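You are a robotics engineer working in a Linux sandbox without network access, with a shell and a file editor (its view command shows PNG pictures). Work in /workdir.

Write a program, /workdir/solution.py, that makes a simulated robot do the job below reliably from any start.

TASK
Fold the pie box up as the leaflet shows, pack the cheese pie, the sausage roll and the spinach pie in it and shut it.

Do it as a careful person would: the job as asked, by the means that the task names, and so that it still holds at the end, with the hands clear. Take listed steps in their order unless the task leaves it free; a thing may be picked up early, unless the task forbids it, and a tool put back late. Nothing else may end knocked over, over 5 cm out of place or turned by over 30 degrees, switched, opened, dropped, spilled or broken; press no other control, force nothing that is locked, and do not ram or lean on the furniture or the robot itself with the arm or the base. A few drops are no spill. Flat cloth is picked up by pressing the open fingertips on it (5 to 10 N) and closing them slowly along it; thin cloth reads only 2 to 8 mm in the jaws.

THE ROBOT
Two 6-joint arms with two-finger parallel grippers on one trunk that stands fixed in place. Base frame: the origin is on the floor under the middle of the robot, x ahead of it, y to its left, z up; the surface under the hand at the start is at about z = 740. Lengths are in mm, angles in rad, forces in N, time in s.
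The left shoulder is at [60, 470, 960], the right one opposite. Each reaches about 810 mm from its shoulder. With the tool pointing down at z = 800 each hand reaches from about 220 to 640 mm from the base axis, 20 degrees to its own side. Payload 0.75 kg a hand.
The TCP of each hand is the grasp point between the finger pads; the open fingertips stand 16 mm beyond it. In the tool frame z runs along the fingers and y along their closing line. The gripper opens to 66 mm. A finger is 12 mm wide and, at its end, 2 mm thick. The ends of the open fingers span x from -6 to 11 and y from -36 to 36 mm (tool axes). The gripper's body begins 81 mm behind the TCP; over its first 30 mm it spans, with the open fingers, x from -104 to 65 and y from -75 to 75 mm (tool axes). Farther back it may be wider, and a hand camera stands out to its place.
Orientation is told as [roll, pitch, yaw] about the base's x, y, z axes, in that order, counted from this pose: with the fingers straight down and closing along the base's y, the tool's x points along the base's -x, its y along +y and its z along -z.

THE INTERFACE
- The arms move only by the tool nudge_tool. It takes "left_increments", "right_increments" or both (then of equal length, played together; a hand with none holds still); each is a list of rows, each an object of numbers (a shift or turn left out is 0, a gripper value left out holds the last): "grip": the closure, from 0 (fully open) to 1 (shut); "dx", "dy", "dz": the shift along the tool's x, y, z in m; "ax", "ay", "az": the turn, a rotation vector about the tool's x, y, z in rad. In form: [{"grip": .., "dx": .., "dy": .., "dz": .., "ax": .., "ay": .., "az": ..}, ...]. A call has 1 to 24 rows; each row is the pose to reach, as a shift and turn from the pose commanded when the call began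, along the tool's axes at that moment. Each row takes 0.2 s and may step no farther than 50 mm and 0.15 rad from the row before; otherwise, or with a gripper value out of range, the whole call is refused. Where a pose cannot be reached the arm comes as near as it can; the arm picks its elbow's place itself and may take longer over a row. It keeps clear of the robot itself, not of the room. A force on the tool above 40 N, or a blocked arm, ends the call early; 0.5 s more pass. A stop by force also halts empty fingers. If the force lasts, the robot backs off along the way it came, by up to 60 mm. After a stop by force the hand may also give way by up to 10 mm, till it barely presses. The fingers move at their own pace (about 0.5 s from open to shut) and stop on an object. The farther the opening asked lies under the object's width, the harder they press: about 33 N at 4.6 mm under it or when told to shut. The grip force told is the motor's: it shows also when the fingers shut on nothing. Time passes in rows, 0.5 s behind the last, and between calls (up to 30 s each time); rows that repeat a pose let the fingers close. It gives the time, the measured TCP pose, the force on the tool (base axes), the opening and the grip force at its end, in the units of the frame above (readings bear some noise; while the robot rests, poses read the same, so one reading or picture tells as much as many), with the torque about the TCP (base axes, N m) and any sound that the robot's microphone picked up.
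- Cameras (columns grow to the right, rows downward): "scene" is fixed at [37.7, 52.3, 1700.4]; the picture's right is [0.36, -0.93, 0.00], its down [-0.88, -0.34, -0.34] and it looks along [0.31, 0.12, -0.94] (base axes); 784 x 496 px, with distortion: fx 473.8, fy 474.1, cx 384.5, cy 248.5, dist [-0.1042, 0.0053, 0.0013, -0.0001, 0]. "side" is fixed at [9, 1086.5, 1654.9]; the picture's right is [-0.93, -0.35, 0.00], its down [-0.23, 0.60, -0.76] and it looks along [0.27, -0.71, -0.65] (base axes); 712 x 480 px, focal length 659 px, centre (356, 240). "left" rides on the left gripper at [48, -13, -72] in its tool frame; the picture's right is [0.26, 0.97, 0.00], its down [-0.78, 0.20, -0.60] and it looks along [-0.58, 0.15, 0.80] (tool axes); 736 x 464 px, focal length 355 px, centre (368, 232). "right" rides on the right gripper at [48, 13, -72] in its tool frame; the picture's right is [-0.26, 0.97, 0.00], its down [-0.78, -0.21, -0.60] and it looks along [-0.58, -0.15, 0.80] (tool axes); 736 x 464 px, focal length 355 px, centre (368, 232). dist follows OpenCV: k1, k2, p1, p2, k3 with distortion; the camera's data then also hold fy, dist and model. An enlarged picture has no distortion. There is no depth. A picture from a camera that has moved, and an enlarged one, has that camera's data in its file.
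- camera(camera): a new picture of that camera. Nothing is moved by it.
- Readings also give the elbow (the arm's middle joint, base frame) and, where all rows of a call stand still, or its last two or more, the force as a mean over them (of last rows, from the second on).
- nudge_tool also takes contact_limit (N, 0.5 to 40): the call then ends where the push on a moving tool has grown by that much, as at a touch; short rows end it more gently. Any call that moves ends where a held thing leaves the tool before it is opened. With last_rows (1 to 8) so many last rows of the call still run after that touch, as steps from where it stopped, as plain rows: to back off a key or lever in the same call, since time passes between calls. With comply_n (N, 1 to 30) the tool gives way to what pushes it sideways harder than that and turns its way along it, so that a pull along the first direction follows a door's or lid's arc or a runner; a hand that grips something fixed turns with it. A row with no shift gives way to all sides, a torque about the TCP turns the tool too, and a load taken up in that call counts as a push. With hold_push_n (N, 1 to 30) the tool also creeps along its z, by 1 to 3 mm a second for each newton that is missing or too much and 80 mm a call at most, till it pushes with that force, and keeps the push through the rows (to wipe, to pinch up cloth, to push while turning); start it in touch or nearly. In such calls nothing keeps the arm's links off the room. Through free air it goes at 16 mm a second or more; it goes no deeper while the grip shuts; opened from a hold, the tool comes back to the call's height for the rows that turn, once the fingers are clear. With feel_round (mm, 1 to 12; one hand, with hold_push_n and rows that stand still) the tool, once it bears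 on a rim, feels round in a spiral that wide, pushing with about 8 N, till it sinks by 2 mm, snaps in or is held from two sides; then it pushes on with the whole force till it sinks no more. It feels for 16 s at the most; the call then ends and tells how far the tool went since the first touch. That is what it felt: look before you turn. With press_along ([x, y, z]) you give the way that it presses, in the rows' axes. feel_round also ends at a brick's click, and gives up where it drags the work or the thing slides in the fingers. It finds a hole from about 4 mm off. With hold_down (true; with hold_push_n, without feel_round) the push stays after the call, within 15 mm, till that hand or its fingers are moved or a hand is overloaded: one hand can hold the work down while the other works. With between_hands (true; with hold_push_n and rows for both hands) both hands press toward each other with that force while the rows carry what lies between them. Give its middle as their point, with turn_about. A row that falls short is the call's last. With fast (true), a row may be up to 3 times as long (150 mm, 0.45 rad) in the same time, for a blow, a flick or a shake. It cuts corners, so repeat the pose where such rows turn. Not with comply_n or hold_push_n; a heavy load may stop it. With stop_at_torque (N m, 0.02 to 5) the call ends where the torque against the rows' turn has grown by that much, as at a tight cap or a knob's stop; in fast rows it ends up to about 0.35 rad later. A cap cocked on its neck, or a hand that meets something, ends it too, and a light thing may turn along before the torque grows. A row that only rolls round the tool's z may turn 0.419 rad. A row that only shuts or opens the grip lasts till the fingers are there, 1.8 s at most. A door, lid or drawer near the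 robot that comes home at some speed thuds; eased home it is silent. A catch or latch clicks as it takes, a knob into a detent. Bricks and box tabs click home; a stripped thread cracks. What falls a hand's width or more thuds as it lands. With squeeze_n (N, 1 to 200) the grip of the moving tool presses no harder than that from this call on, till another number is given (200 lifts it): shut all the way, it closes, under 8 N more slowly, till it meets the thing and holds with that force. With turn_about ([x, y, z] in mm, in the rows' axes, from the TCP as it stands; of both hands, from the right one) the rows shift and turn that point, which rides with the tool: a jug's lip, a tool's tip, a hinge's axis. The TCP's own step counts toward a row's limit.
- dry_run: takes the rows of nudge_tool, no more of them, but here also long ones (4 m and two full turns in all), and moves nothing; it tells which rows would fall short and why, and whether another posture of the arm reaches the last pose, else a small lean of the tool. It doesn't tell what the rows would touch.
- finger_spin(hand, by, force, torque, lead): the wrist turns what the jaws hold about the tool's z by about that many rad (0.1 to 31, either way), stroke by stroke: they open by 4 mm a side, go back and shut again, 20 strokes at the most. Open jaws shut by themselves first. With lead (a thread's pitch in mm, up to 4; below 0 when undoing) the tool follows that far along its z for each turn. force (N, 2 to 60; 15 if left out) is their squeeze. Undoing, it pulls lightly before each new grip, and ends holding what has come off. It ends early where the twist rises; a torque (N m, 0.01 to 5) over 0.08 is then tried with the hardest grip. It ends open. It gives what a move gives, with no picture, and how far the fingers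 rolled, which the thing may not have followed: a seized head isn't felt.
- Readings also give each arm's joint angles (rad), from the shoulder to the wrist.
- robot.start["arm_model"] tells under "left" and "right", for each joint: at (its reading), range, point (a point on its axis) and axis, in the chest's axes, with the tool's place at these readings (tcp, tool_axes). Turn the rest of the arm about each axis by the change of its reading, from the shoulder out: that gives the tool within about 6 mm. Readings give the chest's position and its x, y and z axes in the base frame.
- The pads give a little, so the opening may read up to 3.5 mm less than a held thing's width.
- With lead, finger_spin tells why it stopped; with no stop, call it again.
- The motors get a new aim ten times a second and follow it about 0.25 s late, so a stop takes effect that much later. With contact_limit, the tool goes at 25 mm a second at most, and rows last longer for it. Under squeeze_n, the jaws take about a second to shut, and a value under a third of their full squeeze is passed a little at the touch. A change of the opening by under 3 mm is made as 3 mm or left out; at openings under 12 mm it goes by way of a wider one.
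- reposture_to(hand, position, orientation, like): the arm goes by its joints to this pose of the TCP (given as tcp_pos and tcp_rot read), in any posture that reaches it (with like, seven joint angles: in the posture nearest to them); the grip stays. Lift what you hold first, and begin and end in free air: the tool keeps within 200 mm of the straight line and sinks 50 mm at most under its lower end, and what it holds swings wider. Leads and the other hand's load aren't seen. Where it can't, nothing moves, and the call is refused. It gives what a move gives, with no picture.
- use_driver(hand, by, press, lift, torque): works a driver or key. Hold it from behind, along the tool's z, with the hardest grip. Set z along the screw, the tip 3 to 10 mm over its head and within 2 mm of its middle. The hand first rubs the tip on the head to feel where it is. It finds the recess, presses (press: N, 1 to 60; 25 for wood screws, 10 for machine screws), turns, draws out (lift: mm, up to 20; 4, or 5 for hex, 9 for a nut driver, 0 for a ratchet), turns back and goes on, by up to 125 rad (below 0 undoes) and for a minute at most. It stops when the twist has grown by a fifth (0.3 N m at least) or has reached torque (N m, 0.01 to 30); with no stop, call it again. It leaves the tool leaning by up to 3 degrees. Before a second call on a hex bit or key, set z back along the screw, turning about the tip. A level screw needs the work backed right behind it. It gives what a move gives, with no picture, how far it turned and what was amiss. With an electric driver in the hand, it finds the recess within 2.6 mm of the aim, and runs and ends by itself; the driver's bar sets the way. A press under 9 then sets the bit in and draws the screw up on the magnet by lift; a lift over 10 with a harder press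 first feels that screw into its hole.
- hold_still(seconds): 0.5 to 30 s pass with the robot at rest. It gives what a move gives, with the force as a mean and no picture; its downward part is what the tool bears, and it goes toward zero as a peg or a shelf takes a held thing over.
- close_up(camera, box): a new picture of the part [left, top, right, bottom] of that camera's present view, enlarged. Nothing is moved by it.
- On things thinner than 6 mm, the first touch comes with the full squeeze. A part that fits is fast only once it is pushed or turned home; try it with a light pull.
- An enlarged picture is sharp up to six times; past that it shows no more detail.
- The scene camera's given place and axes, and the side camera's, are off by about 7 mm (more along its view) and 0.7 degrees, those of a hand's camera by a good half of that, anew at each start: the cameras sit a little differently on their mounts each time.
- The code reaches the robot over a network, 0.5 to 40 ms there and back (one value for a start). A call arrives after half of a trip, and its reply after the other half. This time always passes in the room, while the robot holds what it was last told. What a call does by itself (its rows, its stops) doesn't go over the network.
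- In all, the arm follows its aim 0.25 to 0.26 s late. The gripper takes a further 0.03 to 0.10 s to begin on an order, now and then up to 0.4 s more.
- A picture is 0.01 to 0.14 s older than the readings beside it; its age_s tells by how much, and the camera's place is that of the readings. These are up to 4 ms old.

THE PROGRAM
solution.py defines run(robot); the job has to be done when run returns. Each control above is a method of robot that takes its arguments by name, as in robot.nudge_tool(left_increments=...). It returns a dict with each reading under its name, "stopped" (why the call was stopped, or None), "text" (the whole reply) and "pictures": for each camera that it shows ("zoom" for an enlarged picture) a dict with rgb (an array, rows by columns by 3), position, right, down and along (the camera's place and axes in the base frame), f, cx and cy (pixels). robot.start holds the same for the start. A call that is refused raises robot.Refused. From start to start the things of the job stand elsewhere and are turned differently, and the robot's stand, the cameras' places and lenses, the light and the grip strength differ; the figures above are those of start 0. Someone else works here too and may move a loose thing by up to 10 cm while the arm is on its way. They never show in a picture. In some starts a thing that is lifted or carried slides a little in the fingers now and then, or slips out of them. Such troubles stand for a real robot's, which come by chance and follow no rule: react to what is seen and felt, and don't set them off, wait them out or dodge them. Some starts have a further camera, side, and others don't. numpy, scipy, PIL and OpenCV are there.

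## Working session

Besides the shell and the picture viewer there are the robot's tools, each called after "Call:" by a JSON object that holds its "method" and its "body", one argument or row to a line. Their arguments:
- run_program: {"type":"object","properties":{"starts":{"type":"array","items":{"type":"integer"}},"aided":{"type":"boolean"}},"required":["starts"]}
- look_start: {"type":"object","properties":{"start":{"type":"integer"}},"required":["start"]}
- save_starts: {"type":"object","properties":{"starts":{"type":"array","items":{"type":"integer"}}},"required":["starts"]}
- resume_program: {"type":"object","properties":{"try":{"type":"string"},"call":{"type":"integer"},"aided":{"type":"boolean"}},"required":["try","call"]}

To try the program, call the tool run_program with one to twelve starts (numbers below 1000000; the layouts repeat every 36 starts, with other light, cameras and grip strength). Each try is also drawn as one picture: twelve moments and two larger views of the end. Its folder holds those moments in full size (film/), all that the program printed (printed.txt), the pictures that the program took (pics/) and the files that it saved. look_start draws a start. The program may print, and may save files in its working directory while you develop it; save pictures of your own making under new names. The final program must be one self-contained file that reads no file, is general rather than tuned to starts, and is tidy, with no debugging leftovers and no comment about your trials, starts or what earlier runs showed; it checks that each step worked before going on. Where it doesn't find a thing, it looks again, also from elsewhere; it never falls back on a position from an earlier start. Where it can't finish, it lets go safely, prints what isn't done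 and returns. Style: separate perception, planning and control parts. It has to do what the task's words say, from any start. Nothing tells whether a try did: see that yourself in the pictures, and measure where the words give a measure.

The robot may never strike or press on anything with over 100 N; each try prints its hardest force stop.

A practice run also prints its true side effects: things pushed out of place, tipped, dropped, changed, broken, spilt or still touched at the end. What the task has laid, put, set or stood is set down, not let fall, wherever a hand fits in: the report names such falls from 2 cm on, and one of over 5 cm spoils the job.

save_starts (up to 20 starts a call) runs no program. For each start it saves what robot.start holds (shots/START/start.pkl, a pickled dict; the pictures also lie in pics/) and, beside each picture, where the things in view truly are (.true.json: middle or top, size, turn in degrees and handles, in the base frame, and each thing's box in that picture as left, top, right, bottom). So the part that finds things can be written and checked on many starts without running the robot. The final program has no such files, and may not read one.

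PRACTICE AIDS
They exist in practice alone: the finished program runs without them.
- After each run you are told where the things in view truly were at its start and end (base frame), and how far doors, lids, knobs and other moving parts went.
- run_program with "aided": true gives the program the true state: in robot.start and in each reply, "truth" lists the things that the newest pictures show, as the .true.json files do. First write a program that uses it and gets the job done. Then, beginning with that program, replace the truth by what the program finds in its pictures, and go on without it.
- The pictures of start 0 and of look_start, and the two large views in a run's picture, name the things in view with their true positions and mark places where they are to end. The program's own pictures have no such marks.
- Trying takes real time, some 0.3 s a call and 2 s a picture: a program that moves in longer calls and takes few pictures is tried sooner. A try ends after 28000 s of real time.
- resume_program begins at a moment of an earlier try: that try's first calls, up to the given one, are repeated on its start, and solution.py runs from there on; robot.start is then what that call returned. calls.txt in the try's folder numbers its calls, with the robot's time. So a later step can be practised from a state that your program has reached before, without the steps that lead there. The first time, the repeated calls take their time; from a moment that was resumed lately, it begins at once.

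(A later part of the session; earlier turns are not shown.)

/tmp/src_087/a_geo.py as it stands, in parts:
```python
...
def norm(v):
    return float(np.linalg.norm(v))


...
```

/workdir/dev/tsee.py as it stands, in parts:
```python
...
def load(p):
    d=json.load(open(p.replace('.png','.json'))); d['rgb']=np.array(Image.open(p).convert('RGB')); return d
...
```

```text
truly, parts that move: pie box right outer wall turns from 90 (shut) to 0 (open) degrees: -0 at the start, -1.4 to 90.4 on the way, 89.6 at the end; pie box right front ear turns from 90 (shut) to 0 (open) degrees: -0 at the start, -6.6 to 149.7 on the way, 89.5 at the end; pie box right wall top turns from 90 (shut) to 0 (open) degrees: 0 at the start, 0 to 103.2 on the way, 90.3 at the end; pie box right inner wall turns from 90 (shut) to 0 (open) degrees: 0 at the start, 0 to 103.1 on the way, 89.1 at the end; pie box front wall turns from 90 (shut) to 0 (open) degrees: 0 at the start, 0 to 144 on the way, 89.4 at the end; pie box right back ear turns from 90 (shut) to 0 (open) degrees: 0 at the start, -20.7 to 161.3 on the way, 89.5 at the end; pie box back wall turns from 90 (shut) to 0 (open) degrees: -0 at the start, -0 to 147.8 on the way, 90.8 at the end; pie box right lid wing turns from 90 (shut) to 0 (open) degrees: 0 at the start, 0 to 152.9 on the way, 90.4 at the end
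Could not pack the spinach pie: it has been moved
The box is folded, packed and shut.

start 146: the program ran to its end; ended at 900 s after 527 calls; force stops 0; side effects: none; picture: runs/090_start146/film.png
truly, at the start (base frame, mm): pie box middle [310.0, 161.0, 741.0], turned -110.0 degrees; cheese pie middle [374.0, -105.0, 754.0], turned -175.0 degrees; pie box inside top [313.0, 159.0, 742.0], turned -110.0 degrees; sausage roll middle [382.0, -192.0, 755.0], turned -175.0 degrees; spinach pie middle [391.0, -280.0, 754.0], turned -175.0 degrees; pastry tray middle [382.0, -192.0, 744.0], turned -175.0 degrees; pie box back wall middle [395.0, 129.0, 741.0], turned to -0.0 degrees (shut 90.0, open 0.0); pie box front wall middle [225.0, 192.0, 741.0], turned to 0.0 degrees (shut 90.0, open 0.0); pie box right outer wall middle [267.0, 45.0, 741.0], turned to -0.0 degrees (shut 90.0, open 0.0); pie box right back ear middle [353.0, 22.0, 741.0], turned to 0.0 degrees (shut 90.0, open 0.0); pie box left outer wall middle [353.0, 276.0, 741.0], turned to -0.0 degrees (shut 90.0, open 0.0); pie box left back ear middle [433.0, 237.0, 741.0], turned to 0.0 degrees (shut 90.0, open 0.0); pie box right front ear middle [186.0, 85.0, 741.0], turned to -0.0 degrees (shut 90.0, open 0.0); pie box right wall top middle [255.0, 13.0, 741.0], turned to 0.0 degrees (shut 90.0, open 0.0); pie box left front ear middle [266.0, 299.0, 741.0], turned to -0.0 degrees (shut 90.0, open 0.0); pie box lid middle [478.0, 98.0, 741.0], turned to -0.0 degrees (shut 90.0, open 0.0)
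truly, at the end (base frame, mm): pie box middle [357.0, 151.0, 741.0], turned -86.0 degrees; cheese pie middle [340.0, 187.0, 752.0], turned 4.0 degrees; pie box inside top [361.0, 152.0, 742.0], turned -86.0 degrees; sausage roll middle [400.0, 123.0, 753.0], turned 94.0 degrees; spinach pie middle [343.0, 112.0, 752.0], turned -24.0 degrees; dehumidifier fan middle [480.0, -640.0, 910.0], turned to -0.0 degrees (shut 0.0, open 360.0); pie box left wall top middle [351.0, 240.0, 805.0], turned to 87.7 degrees (shut 90.0, open 0.0); pie box left outer wall middle [350.0, 242.0, 773.0], turned to 89.6 degrees (shut 90.0, open 0.0); pie box left lid wing middle [350.0, 233.0, 780.0], turned to 92.4 degrees (shut 90.0, open 0.0); pie box left inner wall middle [351.0, 237.0, 774.0], turned to 91.7 degrees (shut 90.0, open 0.0); pie box left front ear middle [318.0, 237.0, 772.0], turned to 89.5 degrees (shut 90.0, open 0.0); pie box left back ear middle [383.0, 242.0, 771.0], turned to 89.5 degrees (shut 90.0, open 0.0); pie box lid middle [358.0, 151.0, 805.0], turned to 89.9 degrees (shut 90.0, open 0.0); pastry tray middle [382.0, -192.0, 744.0], turned -175.0 degrees; pie box tuck flap middle [301.0, 147.0, 775.0], turned to 89.7 degrees (shut 90.0, open 0.0); pie box front wall middle [299.0, 147.0, 773.0], turned to 89.4 degrees (shut 90.0, open 0.0)
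truly, parts that move: pie box back wall turns from 90 (shut) to 0 (open) degrees: -0 at the start, -0 to 148.1 on the way, 90.6 at the end; pie box front wall turns from 90 (shut) to 0 (open) degrees: 0 at the start, 0 to 143.5 on the way, 89.4 at the end; pie box right outer wall turns from 90 (shut) to 0 (open) degrees: -0 at the start, -3.2 to 90.4 on the way, 89.6 at the end; pie box right back ear turns from 90 (shut) to 0 (open) degrees: 0 at the start, -21.2 to 155.3 on the way, 89.5 at the end; pie box left outer wall turns from 90 (shut) to 0 (open) degrees: -0 at the start, -0.2 to 90.4 on the way, 89.6 at the end; pie box left back ear turns from 90 (shut) to 0 (open) degrees: 0 at the start, -26.5 to 155.2 on the way, 89.5 at the end; pie box right front ear turns from 90 (shut) to 0 (open) degrees: -0 at the start, -6.4 to 152.5 on the way, 89.5 at the end; pie box right wall top turns from 90 (shut) to 0 (open) degrees: 0 at the start, -0.2 to 102.7 on the way, 89 at the end
The box is folded, packed and shut.

start 147: the program ran to its end; ended at 963 s after 571 calls; force stops 0; side effects: none; picture: runs/090_start147/film.png
truly, at the start (base frame, mm): pie box middle [343.0, 175.0, 741.0], turned -70.0 degrees; cheese pie middle [356.0, -75.0, 756.0], turned -163.0 degrees; pie box inside top [347.0, 177.0, 742.0], turned -70.0 degrees; sausage roll middle [381.0, -159.0, 756.0], turned -163.0 degrees; spinach pie middle [406.0, -243.0, 754.0], turned -163.0 degrees; pie box front wall middle [259.0, 145.0, 741.0], turned to 0.1 degrees (shut 90.0, open 0.0); pastry tray middle [381.0, -159.0, 745.0], turned -163.0 degrees; pie box right outer wall middle [385.0, 60.0, 741.0], turned to 0.0 degrees (shut 90.0, open 0.0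); pie box right front ear middle [299.0, 38.0, 741.0], turned to -0.0 degrees (shut 90.0, open 0.0); pie box back wall middle [429.0, 206.0, 741.0], turned to -0.1 degrees (shut 90.0, open 0.0); pie box left front ear middle [221.0, 253.0, 741.0], turned to -0.0 degrees (shut 90.0, open 0.0); pie box left outer wall middle [301.0, 291.0, 741.0], turned to -0.0 degrees (shut 90.0, open 0.0); pie box right wall top middle [397.0, 28.0, 741.0], turned to -0.0 degrees (shut 90.0, open 0.0); pie box right back ear middle [466.0, 98.0, 741.0], turned to -0.0 degrees (shut 90.0, open 0.0); pie box left wall top middle [290.0, 323.0, 741.0], turned to 0.0 degrees (shut 90.0, open 0.0); pie box left back ear middle [388.0, 313.0, 741.0], turned to -0.0 degrees (shut 90.0, open 0.0)
truly, at the end (base frame, mm): pie box middle [378.0, 157.0, 741.0], turned -85.0 degrees; cheese pie middle [356.0, 194.0, 752.0], turned 3.0 degrees; pie box inside top [382.0, 157.0, 742.0], turned -85.0 degrees; sausage roll middle [421.0, 127.0, 753.0], turned 95.0 degrees; spinach pie middle [366.0, 118.0, 752.0], turned -9.0 degrees; dehumidifier fan middle [530.0, -590.0, 910.0], turned to -0.0 degrees (shut 0.0, open 360.0); pie box left wall top middle [371.0, 245.0, 805.0], turned to 89.2 degrees (shut 90.0, open 0.0); pie box left outer wall middle [371.0, 247.0, 773.0], turned to 89.6 degrees (shut 90.0, open 0.0); pie box left lid wing middle [371.0, 238.0, 779.0], turned to 90.9 degrees (shut 90.0, open 0.0); pie box left front ear middle [338.0, 242.0, 772.0], turned to 89.5 degrees (shut 90.0, open 0.0); pie box left inner wall middle [371.0, 242.0, 774.0], turned to 90.1 degrees (shut 90.0, open 0.0); pie box left back ear middle [403.0, 248.0, 771.0], turned to 89.5 degrees (shut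 90.0, open 0.0); dehumidifier switch middle [401.0, -770.0, 915.0], turned to -0.0 degrees (shut 0.0, open 56.0); pie box lid middle [379.0, 157.0, 803.0], turned to 91.5 degrees (shut 90.0, open 0.0); pie box front wall middle [320.0, 152.0, 773.0], turned to 89.4 degrees (shut 90.0, open 0.0); pie box tuck flap middle [322.0, 152.0, 772.0], turned to 88.1 degrees (shut 90.0, open 0.0)
truly, parts that move: pie box front wall turns from 90 (shut) to 0 (open) degrees: 0.1 at the start, -0.4 to 141.9 on the way, 89.4 at the end; pie box right outer wall turns from 90 (shut) to 0 (open) degrees: 0 at the start, 0 to 90.4 on the way, 89.6 at the end; pie box right front ear turns from 90 (shut) to 0 (open) degrees: -0 at the start, -5 to 149.1 on the way, 89.5 at the end; pie box back wall turns from 90 (shut) to 0 (open) degrees: -0.1 at the start, -0.1 to 147.6 on the way, 90.6 at the end; pie box left front ear turns from 90 (shut) to 0 (open) degrees: -0 at the start, -28 to 152.4 on the way, 89.5 at the end; pie box left outer wall turns from 90 (shut) to 0 (open) degrees: -0 at the start, -0.8 to 90.4 on the way, 89.6 at the end; pie box right wall top turns from 90 (shut) to 0 (open) degrees: -0 at the start, -0.3 to 103.1 on the way, 88.8 at the end; pie box right back ear turns from 90 (shut) to 0 (open) degrees: -0 at the start, -20.2 to 159 on the way, 89.5 at the end
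The box is folded, packed and shut.

start 148: the program ran to its end; ended at 923 s after 526 calls; force stops 0; side effects: none; picture: runs/090_start148/film.png
truly, at the start (base frame, mm): pie box middle [361.0, 217.0, 741.0], turned -76.0 degrees; cheese pie middle [321.0, -169.0, 754.0], turned -85.0 degrees; pie box inside top [365.0, 218.0, 742.0], turned -76.0 degrees; sausage roll middle [408.0, -161.0, 755.0], turned -85.0 degrees; spinach pie middle [496.0, -154.0, 754.0], turned -85.0 degrees; pastry tray middle [408.0, -161.0, 744.0], turned -85.0 degrees; pie box right front ear middle [302.0, 85.0, 741.0], turned to -0.0 degrees (shut 90.0, open 0.0); pie box front wall middle [274.0, 196.0, 741.0], turned to 0.0 degrees (shut 90.0, open 0.0); pie box right outer wall middle [390.0, 98.0, 741.0], turned to -0.0 degrees (shut 90.0, open 0.0); pie box right wall top middle [398.0, 64.0, 741.0], turned to 0.0 degrees (shut 90.0, open 0.0); pie box right inner wall middle [406.0, 32.0, 741.0], turned to 0.0 degrees (shut 90.0, open 0.0); pie box right back ear middle [475.0, 127.0, 741.0], turned to 0.0 degrees (shut 90.0, open 0.0); pie box back wall middle [449.0, 239.0, 741.0], turned to -0.0 degrees (shut 90.0, open 0.0); pie box left front ear middle [248.0, 308.0, 741.0], turned to -0.0 degrees (shut 90.0, open 0.0); pie box left outer wall middle [332.0, 337.0, 741.0], turned to -0.0 degrees (shut 90.0, open 0.0); pie box left wall top middle [324.0, 370.0, 741.0], turned to 0.0 degrees (shut 90.0, open 0.0)
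truly, at the end (base frame, mm): pie box middle [375.0, 151.0, 741.0], turned -85.0 degrees; cheese pie middle [353.0, 188.0, 752.0], turned 3.0 degrees; pie box inside top [379.0, 151.0, 742.0], turned -85.0 degrees; sausage roll middle [414.0, 128.0, 753.0], turned 93.0 degrees; spinach pie middle [362.0, 112.0, 752.0], turned 56.0 degrees; dehumidifier fan middle [530.0, -640.0, 910.0], turned to -0.0 degrees (shut 0.0, open 360.0); pie box left wall top middle [368.0, 240.0, 805.0], turned to 88.2 degrees (shut 90.0, open 0.0); pie box left outer wall middle [367.0, 242.0, 773.0], turned to 89.6 degrees (shut 90.0, open 0.0); pie box left lid wing middle [368.0, 233.0, 779.0], turned to 90.2 degrees (shut 90.0, open 0.0); pie box left front ear middle [335.0, 237.0, 772.0], turned to 89.5 degrees (shut 90.0, open 0.0); pie box left inner wall middle [368.0, 237.0, 774.0], turned to 91.2 degrees (shut 90.0, open 0.0); pie box left back ear middle [400.0, 242.0, 771.0], turned to 89.5 degrees (shut 90.0, open 0.0); pie box lid middle [375.0, 151.0, 803.0], turned to 91.5 degrees (shut 90.0, open 0.0); pie box front wall middle [316.0, 146.0, 773.0], turned to 89.4 degrees (shut 90.0, open 0.0); pie box tuck flap middle [318.0, 146.0, 772.0], turned to 88.1 degrees (shut 90.0, open 0.0); pie box back wall middle [433.0, 156.0, 773.0], turned to 90.6 degrees (shut 90.0, open 0.0)
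truly, parts that move: pie box right front ear turns from 90 (shut) to 0 (open) degrees: -0 at the start, -6.4 to 149.8 on the way, 89.5 at the end; pie box front wall turns from 90 (shut) to 0 (open) degrees: 0 at the start, -0.3 to 143.7 on the way, 89.4 at the end; pie box right outer wall turns from 90 (shut) to 0 (open) degrees: -0 at the start, -2.3 to 90.4 on the way, 89.6 at the end; pie box right wall top turns from 90 (shut) to 0 (open) degrees: 0 at the start, -0.2 to 102.4 on the way, 89 at the end; pie box right inner wall turns from 90 (shut) to 0 (open) degrees: 0 at the start, -0.2 to 106.3 on the way, 90.4 at the end; pie box right back ear turns from 90 (shut) to 0 (open) degrees: 0 at the start, -20.9 to 159.6 on the way, 89.5 at the end; pie box back wall turns from 90 (shut) to 0 (open) degrees: -0 at the start, -0 to 147.9 on the way, 90.6 at the end; pie box left front ear turns from 90 (shut) to 0 (open) degrees: -0 at the start, -27.4 to 155 on the way, 89.5 at the end
The box is folded, packed and shut.

start 149: the program ran to its end; ended at 907 s after 527 calls; force stops 0; side effects: none; picture: runs/090_start149/film.png
truly, at the start (base frame, mm): pie box middle [319.0, 163.0, 741.0], turned -57.0 degrees; cheese pie middle [290.0, -148.0, 754.0], turned -124.0 degrees; pie box inside top [322.0, 165.0, 742.0], turned -57.0 degrees; sausage roll middle [363.0, -197.0, 755.0], turned -124.0 degrees; spinach pie middle [436.0, -247.0, 754.0], turned -124.0 degrees; pie box right outer wall middle [386.0, 60.0, 741.0], turned to -0.0 degrees (shut 90.0, open 0.0); pie box right front ear middle [307.0, 19.0, 741.0], turned to -0.0 degrees (shut 90.0, open 0.0); pie box right wall top middle [405.0, 31.0, 741.0], turned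 to 0.0 degrees (shut 90.0, open 0.0); pie box front wall middle [243.0, 114.0, 741.0], turned to 0.0 degrees (shut 90.0, open 0.0); pie box right back ear middle [456.0, 115.0, 741.0], turned to 0.0 degrees (shut 90.0, open 0.0); pie box right inner wall middle [423.0, 3.0, 741.0], turned to 0.0 degrees (shut 90.0, open 0.0); pie box back wall middle [395.0, 212.0, 741.0], turned to -0.0 degrees (shut 90.0, open 0.0); pastry tray middle [363.0, -197.0, 744.0], turned -124.0 degrees; pie box left outer wall middle [252.0, 266.0, 741.0], turned to -0.0 degrees (shut 90.0, open 0.0); pie box left front ear middle [182.0, 211.0, 741.0], turned to -0.0 degrees (shut 90.0, open 0.0); pie box right lid wing middle [529.0, 172.0, 741.0], turned to 0.0 degrees (shut 90.0, open 0.0)
truly, at the end (base frame, mm): pie box middle [378.0, 154.0, 741.0], turned -86.0 degrees; cheese pie middle [363.0, 189.0, 752.0], turned 3.0 degrees; pie box inside top [382.0, 154.0, 742.0], turned -86.0 degrees; sausage roll middle [417.0, 127.0, 753.0], turned 95.0 degrees; spinach pie middle [369.0, 114.0, 752.0], turned 32.0 degrees; dehumidifier fan middle [480.0, -640.0, 910.0], turned to -0.0 degrees (shut 0.0, open 360.0); pie box left wall top middle [372.0, 243.0, 805.0], turned to 89.4 degrees (shut 90.0, open 0.0); pie box left outer wall middle [372.0, 245.0, 773.0], turned to 89.6 degrees (shut 90.0, open 0.0); pie box left front ear middle [339.0, 240.0, 772.0], turned to 89.5 degrees (shut 90.0, open 0.0); pie box left lid wing middle [372.0, 235.0, 779.0], turned to 93.6 degrees (shut 90.0, open 0.0); pie box left inner wall middle [372.0, 240.0, 774.0], turned to 90.0 degrees (shut 90.0, open 0.0); pie box left back ear middle [404.0, 245.0, 771.0], turned to 89.5 degrees (shut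 90.0, open 0.0); pie box lid middle [379.0, 154.0, 803.0], turned to 91.5 degrees (shut 90.0, open 0.0); pastry tray middle [363.0, -197.0, 744.0], turned -124.0 degrees; pie box front wall middle [320.0, 150.0, 773.0], turned to 89.4 degrees (shut 90.0, open 0.0); pie box tuck flap middle [322.0, 150.0, 772.0], turned to 88.1 degrees (shut 90.0, open 0.0)
truly, parts that move: pie box right outer wall turns from 90 (shut) to 0 (open) degrees: -0 at the start, -2 to 90.4 on the way, 89.6 at the end; pie box right front ear turns from 90 (shut) to 0 (open) degrees: -0 at the start, -6.6 to 150.6 on the way, 89.5 at the end; pie box right wall top turns from 90 (shut) to 0 (open) degrees: 0 at the start, -0.3 to 102.7 on the way, 89.3 at the end; pie box front wall turns from 90 (shut) to 0 (open) degrees: 0 at the start, 0 to 143.9 on the way, 89.4 at the end; pie box right back ear turns from 90 (shut) to 0 (open) degrees: 0 at the start, -20.1 to 156.8 on the way, 89.5 at the end; pie box right inner wall turns from 90 (shut) to 0 (open) degrees: 0 at the start, -0.3 to 106.9 on the way, 90.1 at the end; pie box back wall turns from 90 (shut) to 0 (open) degrees: -0 at the start, -0 to 147.6 on the way, 90.6 at the end; pie box left outer wall turns from 90 (shut) to 0 (open) degrees: -0 at the start, -0.3 to 90.4 on the way, 89.6 at the end
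Could not pack the cheese pie: it has been moved
The box is folded, packed and shut.

start 150: the program ran to its end; ended at 918 s after 527 calls; force stops 0; side effects: none; picture: runs/090_start150/film.png
truly, at the start (base frame, mm): pie box middle [361.0, 111.0, 741.0], turned -65.0 degrees; cheese pie middle [539.0, -210.0, 754.0], turned 106.0 degrees; pie box inside top [365.0, 113.0, 742.0], turned -65.0 degrees; sausage roll middle [455.0, -234.0, 755.0], turned 106.0 degrees; spinach pie middle [370.0, -259.0, 754.0], turned 106.0 degrees; pie box front wall middle [279.0, 73.0, 741.0], turned to 0.0 degrees (shut 90.0, open 0.0); pastry tray middle [455.0, -234.0, 744.0], turned 106.0 degrees; pie box right front ear middle [329.0, -30.0, 741.0], turned to -0.0 degrees (shut 90.0, open 0.0); pie box right outer wall middle [413.0, 0.0, 741.0], turned to -0.0 degrees (shut 90.0, open 0.0); pie box left front ear middle [232.0, 177.0, 741.0], turned to -0.0 degrees (shut 90.0, open 0.0); pie box right wall top middle [428.0, -31.0, 741.0], turned to 0.0 degrees (shut 90.0, open 0.0); pie box left outer wall middle [309.0, 222.0, 741.0], turned to -0.0 degrees (shut 90.0, open 0.0); pie box back wall middle [443.0, 150.0, 741.0], turned to -0.0 degrees (shut 90.0, open 0.0); pie box right inner wall middle [442.0, -62.0, 741.0], turned to 0.0 degrees (shut 90.0, open 0.0); pie box right back ear middle [490.0, 45.0, 741.0], turned to 0.0 degrees (shut 90.0, open 0.0); pie box left wall top middle [294.0, 253.0, 741.0], turned to 0.0 degrees (shut 90.0, open 0.0)
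truly, at the end (base frame, mm): pie box middle [364.0, 153.0, 741.0], turned -86.0 degrees; cheese pie middle [349.0, 189.0, 752.0], turned -179.0 degrees; pie box inside top [368.0, 154.0, 742.0], turned -86.0 degrees; sausage roll middle [405.0, 125.0, 753.0], turned -87.0 degrees; spinach pie middle [353.0, 114.0, 752.0], turned -96.0 degrees; pie box left wall top middle [358.0, 242.0, 805.0], turned to 87.8 degrees (shut 90.0, open 0.0); pie box left outer wall middle [358.0, 244.0, 773.0], turned to 89.6 degrees (shut 90.0, open 0.0); pie box left lid wing middle [358.0, 235.0, 779.0], turned to 92.8 degrees (shut 90.0, open 0.0); pie box left front ear middle [325.0, 240.0, 772.0], turned to 89.6 degrees (shut 90.0, open 0.0); pie box left inner wall middle [358.0, 239.0, 774.0], turned to 91.5 degrees (shut 90.0, open 0.0); pie box left back ear middle [390.0, 244.0, 771.0], turned to 89.5 degrees (shut 90.0, open 0.0); dehumidifier fan middle [530.0, -690.0, 910.0], turned to -0.0 degrees (shut 0.0, open 360.0); pie box lid middle [364.0, 153.0, 803.0], turned to 91.3 degrees (shut 90.0, open 0.0); pastry tray middle [455.0, -234.0, 744.0], turned 106.0 degrees; pie box front wall middle [305.0, 150.0, 773.0], turned to 89.4 degrees (shut 90.0, open 0.0); pie box tuck flap middle [307.0, 150.0, 772.0], turned to 88.3 degrees (shut 90.0, open 0.0)
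truly, parts that move: pie box front wall turns from 90 (shut) to 0 (open) degrees: 0 at the start, -0.4 to 143.6 on the way, 89.4 at the end; pie box right front ear turns from 90 (shut) to 0 (open) degrees: -0 at the start, -6.4 to 149.1 on the way, 89.5 at the end; pie box right outer wall turns from 90 (shut) to 0 (open) degrees: -0 at the start, -1.7 to 90.4 on the way, 89.6 at the end; pie box left front ear turns from 90 (shut) to 0 (open) degrees: -0 at the start, -27.4 to 155.9 on the way, 89.6 at the end; pie box right wall top turns from 90 (shut) to 0 (open) degrees: 0 at the start, -0.4 to 102 on the way, 88.8 at the end; pie box left outer wall turns from 90 (shut) to 0 (open) degrees: -0 at the start, -0 to 90.4 on the way, 89.6 at the end; pie box back wall turns from 90 (shut) to 0 (open) degrees: -0 at the start, -0 to 147.9 on the way, 90.8 at the end; pie box right inner wall turns from 90 (shut) to 0 (open) degrees: 0 at the start, 0 to 103.3 on the way, 90.6 at the end
Could not pack the cheese pie: it has been moved
The box is folded, packed and shut.

start 151: the program ran to its end; ended at 908 s after 528 calls; force stops 0; side effects: none; picture: runs/090_start151/film.png
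truly, at the start (base frame, mm): pie box middle [301.0, 275.0, 741.0], turned -129.0 degrees; cheese pie middle [496.0, -110.0, 754.0], turned 88.0 degrees; pie box inside top [304.0, 272.0, 742.0], turned -129.0 degrees; sausage roll middle [408.0, -107.0, 755.0], turned 88.0 degrees; spinach pie middle [320.0, -104.0, 754.0], turned 88.0 degrees; pie box left outer wall middle [377.0, 371.0, 741.0], turned to -0.0 degrees (shut 90.0, open 0.0); pie box left back ear middle [441.0, 309.0, 741.0], turned to 0.0 degrees (shut 90.0, open 0.0); pie box left wall top middle [399.0, 398.0, 741.0], turned to 0.0 degrees (shut 90.0, open 0.0); pie box back wall middle [372.0, 219.0, 741.0], turned to -0.0 degrees (shut 90.0, open 0.0); pie box left front ear middle [302.0, 420.0, 741.0], turned to -0.0 degrees (shut 90.0, open 0.0); pie box left inner wall middle [420.0, 424.0, 741.0], turned to 0.0 degrees (shut 90.0, open 0.0); pie box front wall middle [230.0, 331.0, 741.0], turned to 0.0 degrees (shut 90.0, open 0.0); pastry tray middle [408.0, -107.0, 744.0], turned 88.0 degrees; pie box left lid wing middle [509.0, 245.0, 741.0], turned to 0.0 degrees (shut 90.0, open 0.0); pie box lid middle [441.0, 163.0, 741.0], turned to -0.0 degrees (shut 90.0, open 0.0); pie box right outer wall middle [224.0, 179.0, 741.0], turned to -0.0 degrees (shut 90.0, open 0.0)
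truly, at the end (base frame, mm): pie box middle [381.0, 147.0, 741.0], turned -86.0 degrees; pie box inside top [385.0, 147.0, 742.0], turned -86.0 degrees; sausage roll middle [422.0, 117.0, 753.0], turned -88.0 degrees; spinach pie middle [368.0, 108.0, 752.0], turned -132.0 degrees; dehumidifier fan middle [480.0, -590.0, 910.0], turned to -0.0 degrees (shut 0.0, open 360.0); pie box left wall top middle [375.0, 236.0, 805.0], turned to 88.2 degrees (shut 90.0, open 0.0); pie box left outer wall middle [375.0, 238.0, 773.0], turned to 89.6 degrees (shut 90.0, open 0.0); pie box left front ear middle [343.0, 233.0, 772.0], turned to 89.5 degrees (shut 90.0, open 0.0); pie box left lid wing middle [376.0, 229.0, 779.0], turned to 90.8 degrees (shut 90.0, open 0.0); pie box left inner wall middle [375.0, 233.0, 774.0], turned to 91.2 degrees (shut 90.0, open 0.0); pie box left back ear middle [407.0, 238.0, 771.0], turned to 89.5 degrees (shut 90.0, open 0.0); pie box lid middle [382.0, 147.0, 803.0], turned to 91.5 degrees (shut 90.0, open 0.0); pie box front wall middle [323.0, 143.0, 773.0], turned to 89.4 degrees (shut 90.0, open 0.0); pie box tuck flap middle [325.0, 143.0, 772.0], turned to 88.1 degrees (shut 90.0, open 0.0); pie box back wall middle [439.0, 151.0, 773.0], turned to 90.6 degrees (shut 90.0, open 0.0)
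truly, parts that move: pie box left outer wall turns from 90 (shut) to 0 (open) degrees: -0 at the start, -0 to 90.4 on the way, 89.6 at the end; pie box left back ear turns from 90 (shut) to 0 (open) degrees: 0 at the start, -21.4 to 154.1 on the way, 89.5 at the end; pie box left wall top turns from 90 (shut) to 0 (open) degrees: 0 at the start, -0.3 to 103.7 on the way, 88.2 at the end; pie box back wall turns from 90 (shut) to 0 (open) degrees: -0 at the start, -0 to 146.1 on the way, 90.6 at the end; pie box left front ear turns from 90 (shut) to 0 (open) degrees: -0 at the start, -27.1 to 152.7 on the way, 89.5 at the end; pie box left inner wall turns from 90 (shut) to 0 (open) degrees: 0 at the start, 0 to 107.2 on the way, 91.2 at the end; pie box front wall turns from 90 (shut) to 0 (open) degrees: 0 at the start, 0 to 142.8 on the way, 89.4 at the end; pie box left lid wing turns from 90 (shut) to 0 (open) degrees: 0 at the start, 0 to 153.4 on the way, 90.8 at the end
The box is folded, packed and shut.
```

View /workdir/runs/090_start35/film.png

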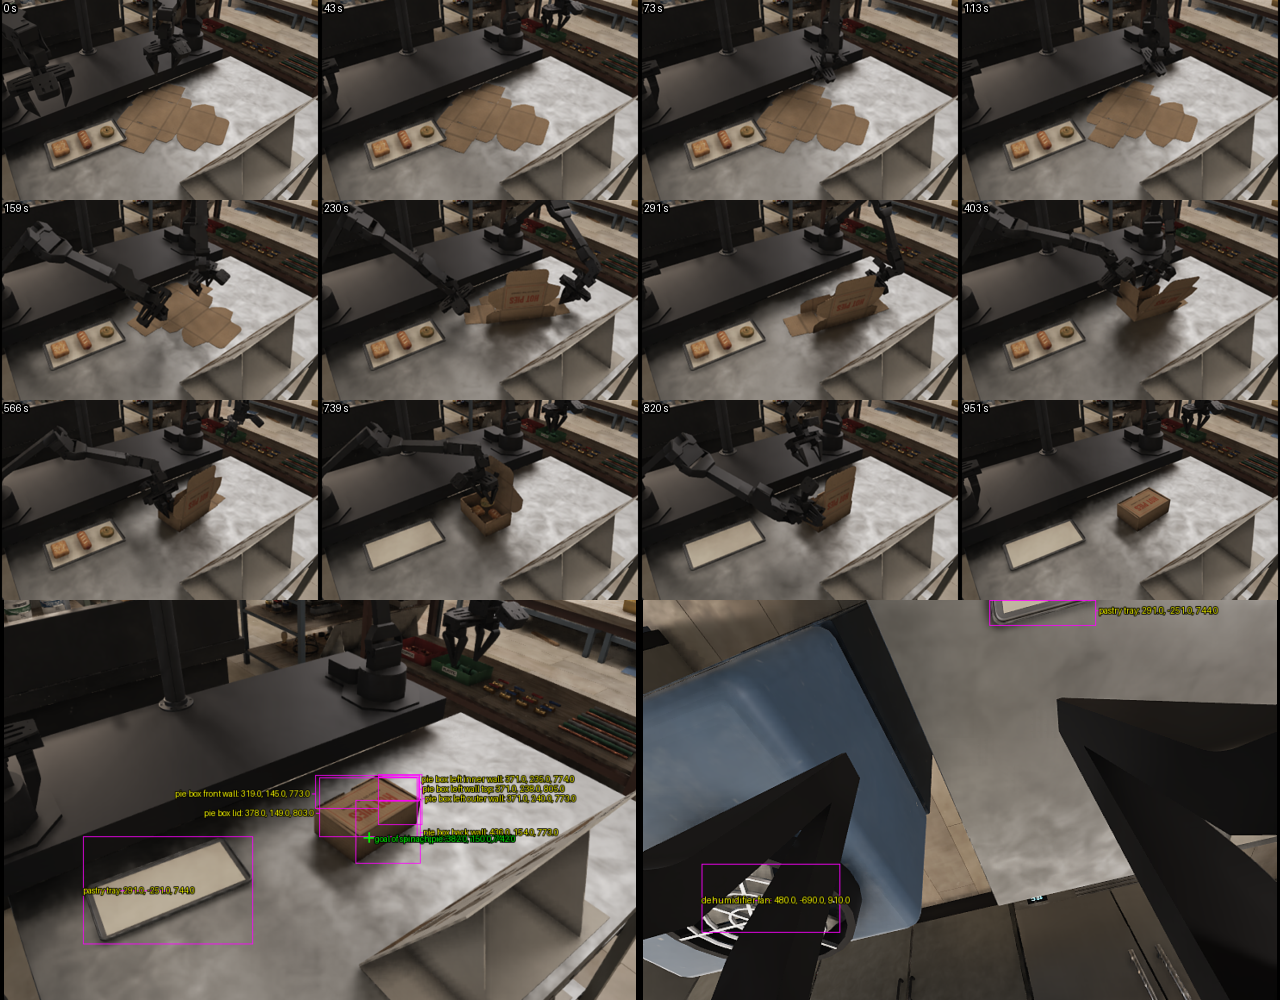

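```bash
cd /workdir; cp -r src /tmp/src_090; cat > dev/packed.py <<'E'
# montage of the last view into the open box, per start: python3 dev/packed.py 90 [88:59]
import sys,glob,json,numpy as np
from PIL import Image,ImageDraw
ims=[]
for spec in sys.argv[1:]:
    r,*s=spec.split(':')
    for d in sorted(glob.glob('/workdir/runs/%03d_start%s'%(int(r),s[0] if s else '*'))):
        F=sorted(glob.glob(d+'/pics/*_zoom.png'),key=lambda f:int(f.split('/')[-1].split('_')[0])); J=[json.load(open(f[:-4]+'.json')) for f in F]
        k=[i for i,j in enumerate(J) if j['position'][2]<1300 and j['along'][2]<-.8 and j['along'][1]<-.2 and abs(j['along'][0])<.3 and j['position'][1]>100]
        f=F[[i for i,j in enumerate(J) if j['position'][2]>1500][-7]]
        im=Image.open(f).convert('RGB').resize((400,253)); ImageDraw.Draw(im).text((4,4),d[14:],fill='yellow'); ims.append(im)
out=Image.new('RGB',(1600,253*((len(ims)+3)//4)))
for i,im in enumerate(ims): out.paste(im,((i%4)*400,(i//4)*253))
out.save('/tmp/m.png')
E
python3 dev/packed.py 90 88:59
```

```text
Traceback (most recent call last):
  File "/workdir/dev/packed.py", line 10, in <module>
    f=F[[i for i,j in enumerate(J) if j['position'][2]>1500][-7]]
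        ~~~~~~~~~~~~~~~~~~~~~~~~~~~~~~~~~~~~~~~~~~~~~~~~~~~~^^^^
IndexError: list index out of range
```

View /tmp/m.png

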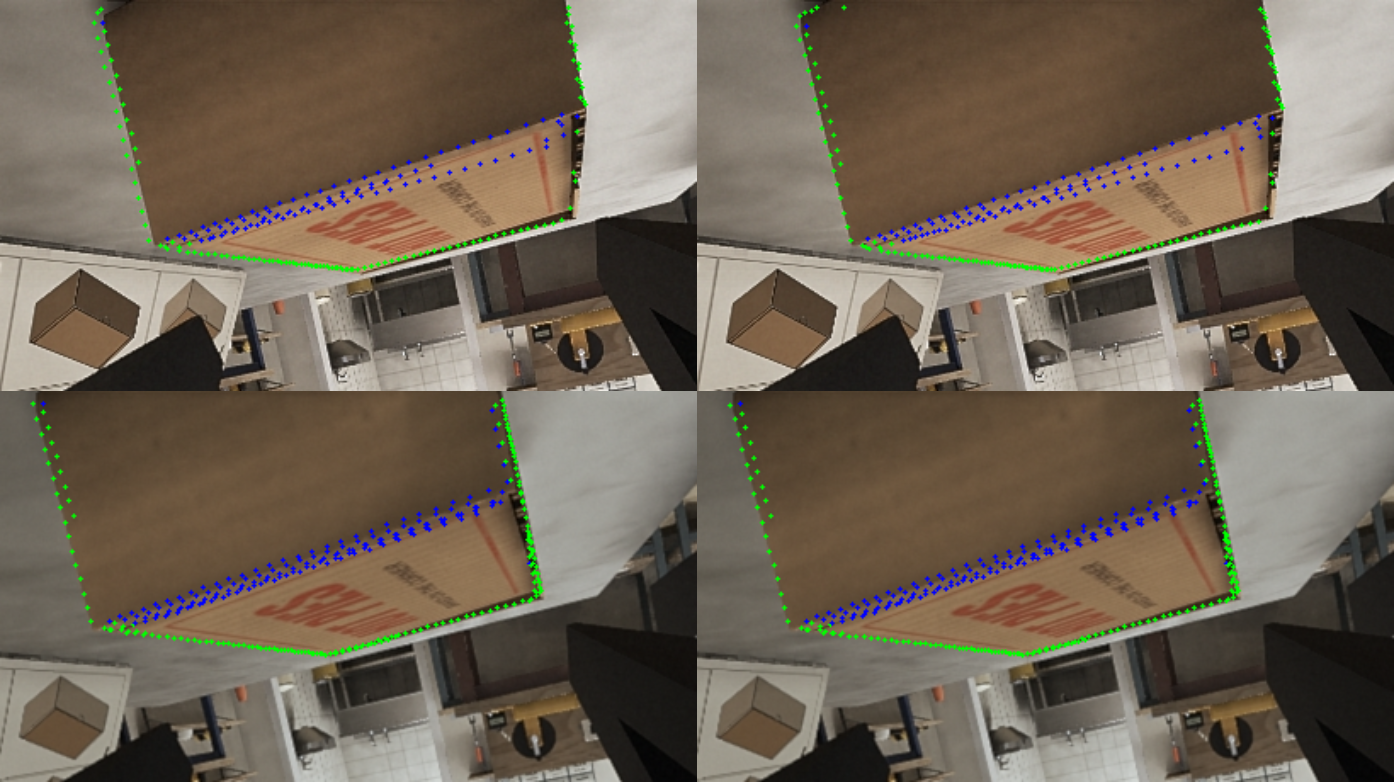

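```bash
cd /workdir; cat > dev/packed.py <<'E'
# montage of the last view into the open box, per start: python3 dev/packed.py 90 [88:59]
import sys,glob,json,numpy as np
from PIL import Image,ImageDraw
ims=[]
for spec in sys.argv[1:]:
    r,*s=spec.split(':')
    for d in sorted(glob.glob('/workdir/runs/%03d_start%s'%(int(r),s[0] if s else '*'))):
        F=sorted(glob.glob(d+'/pics/*_zoom.png'),key=lambda f:int(f.split('/')[-1].split('_')[0])); J=[json.load(open(f[:-4]+'.json')) for f in F]
        S=json.load(open(d+'/pics/000_scene.json'))['position']
        sc=[i for i,j in enumerate(J) if np.linalg.norm(np.subtract(j['position'],S))<5]
        k=[i for i in range(2,len(J)) if i not in sc and i-1 not in sc and np.allclose(J[i]['position'],J[i-1]['position'],atol=2)]
        im=Image.open(F[k[-1]]).convert('RGB').resize((400,253)); ImageDraw.Draw(im).text((4,240),'%s scene z %.0f'%(d[14:],S[2]),fill='yellow'); ims.append(im)
out=Image.new('RGB',(1600,253*((len(ims)+3)//4)))
for i,im in enumerate(ims): out.paste(im,((i%4)*400,(i//4)*253))
out.save('/tmp/m.png')
E
python3 dev/packed.py 90 88:59
```

```text
(no output)
```

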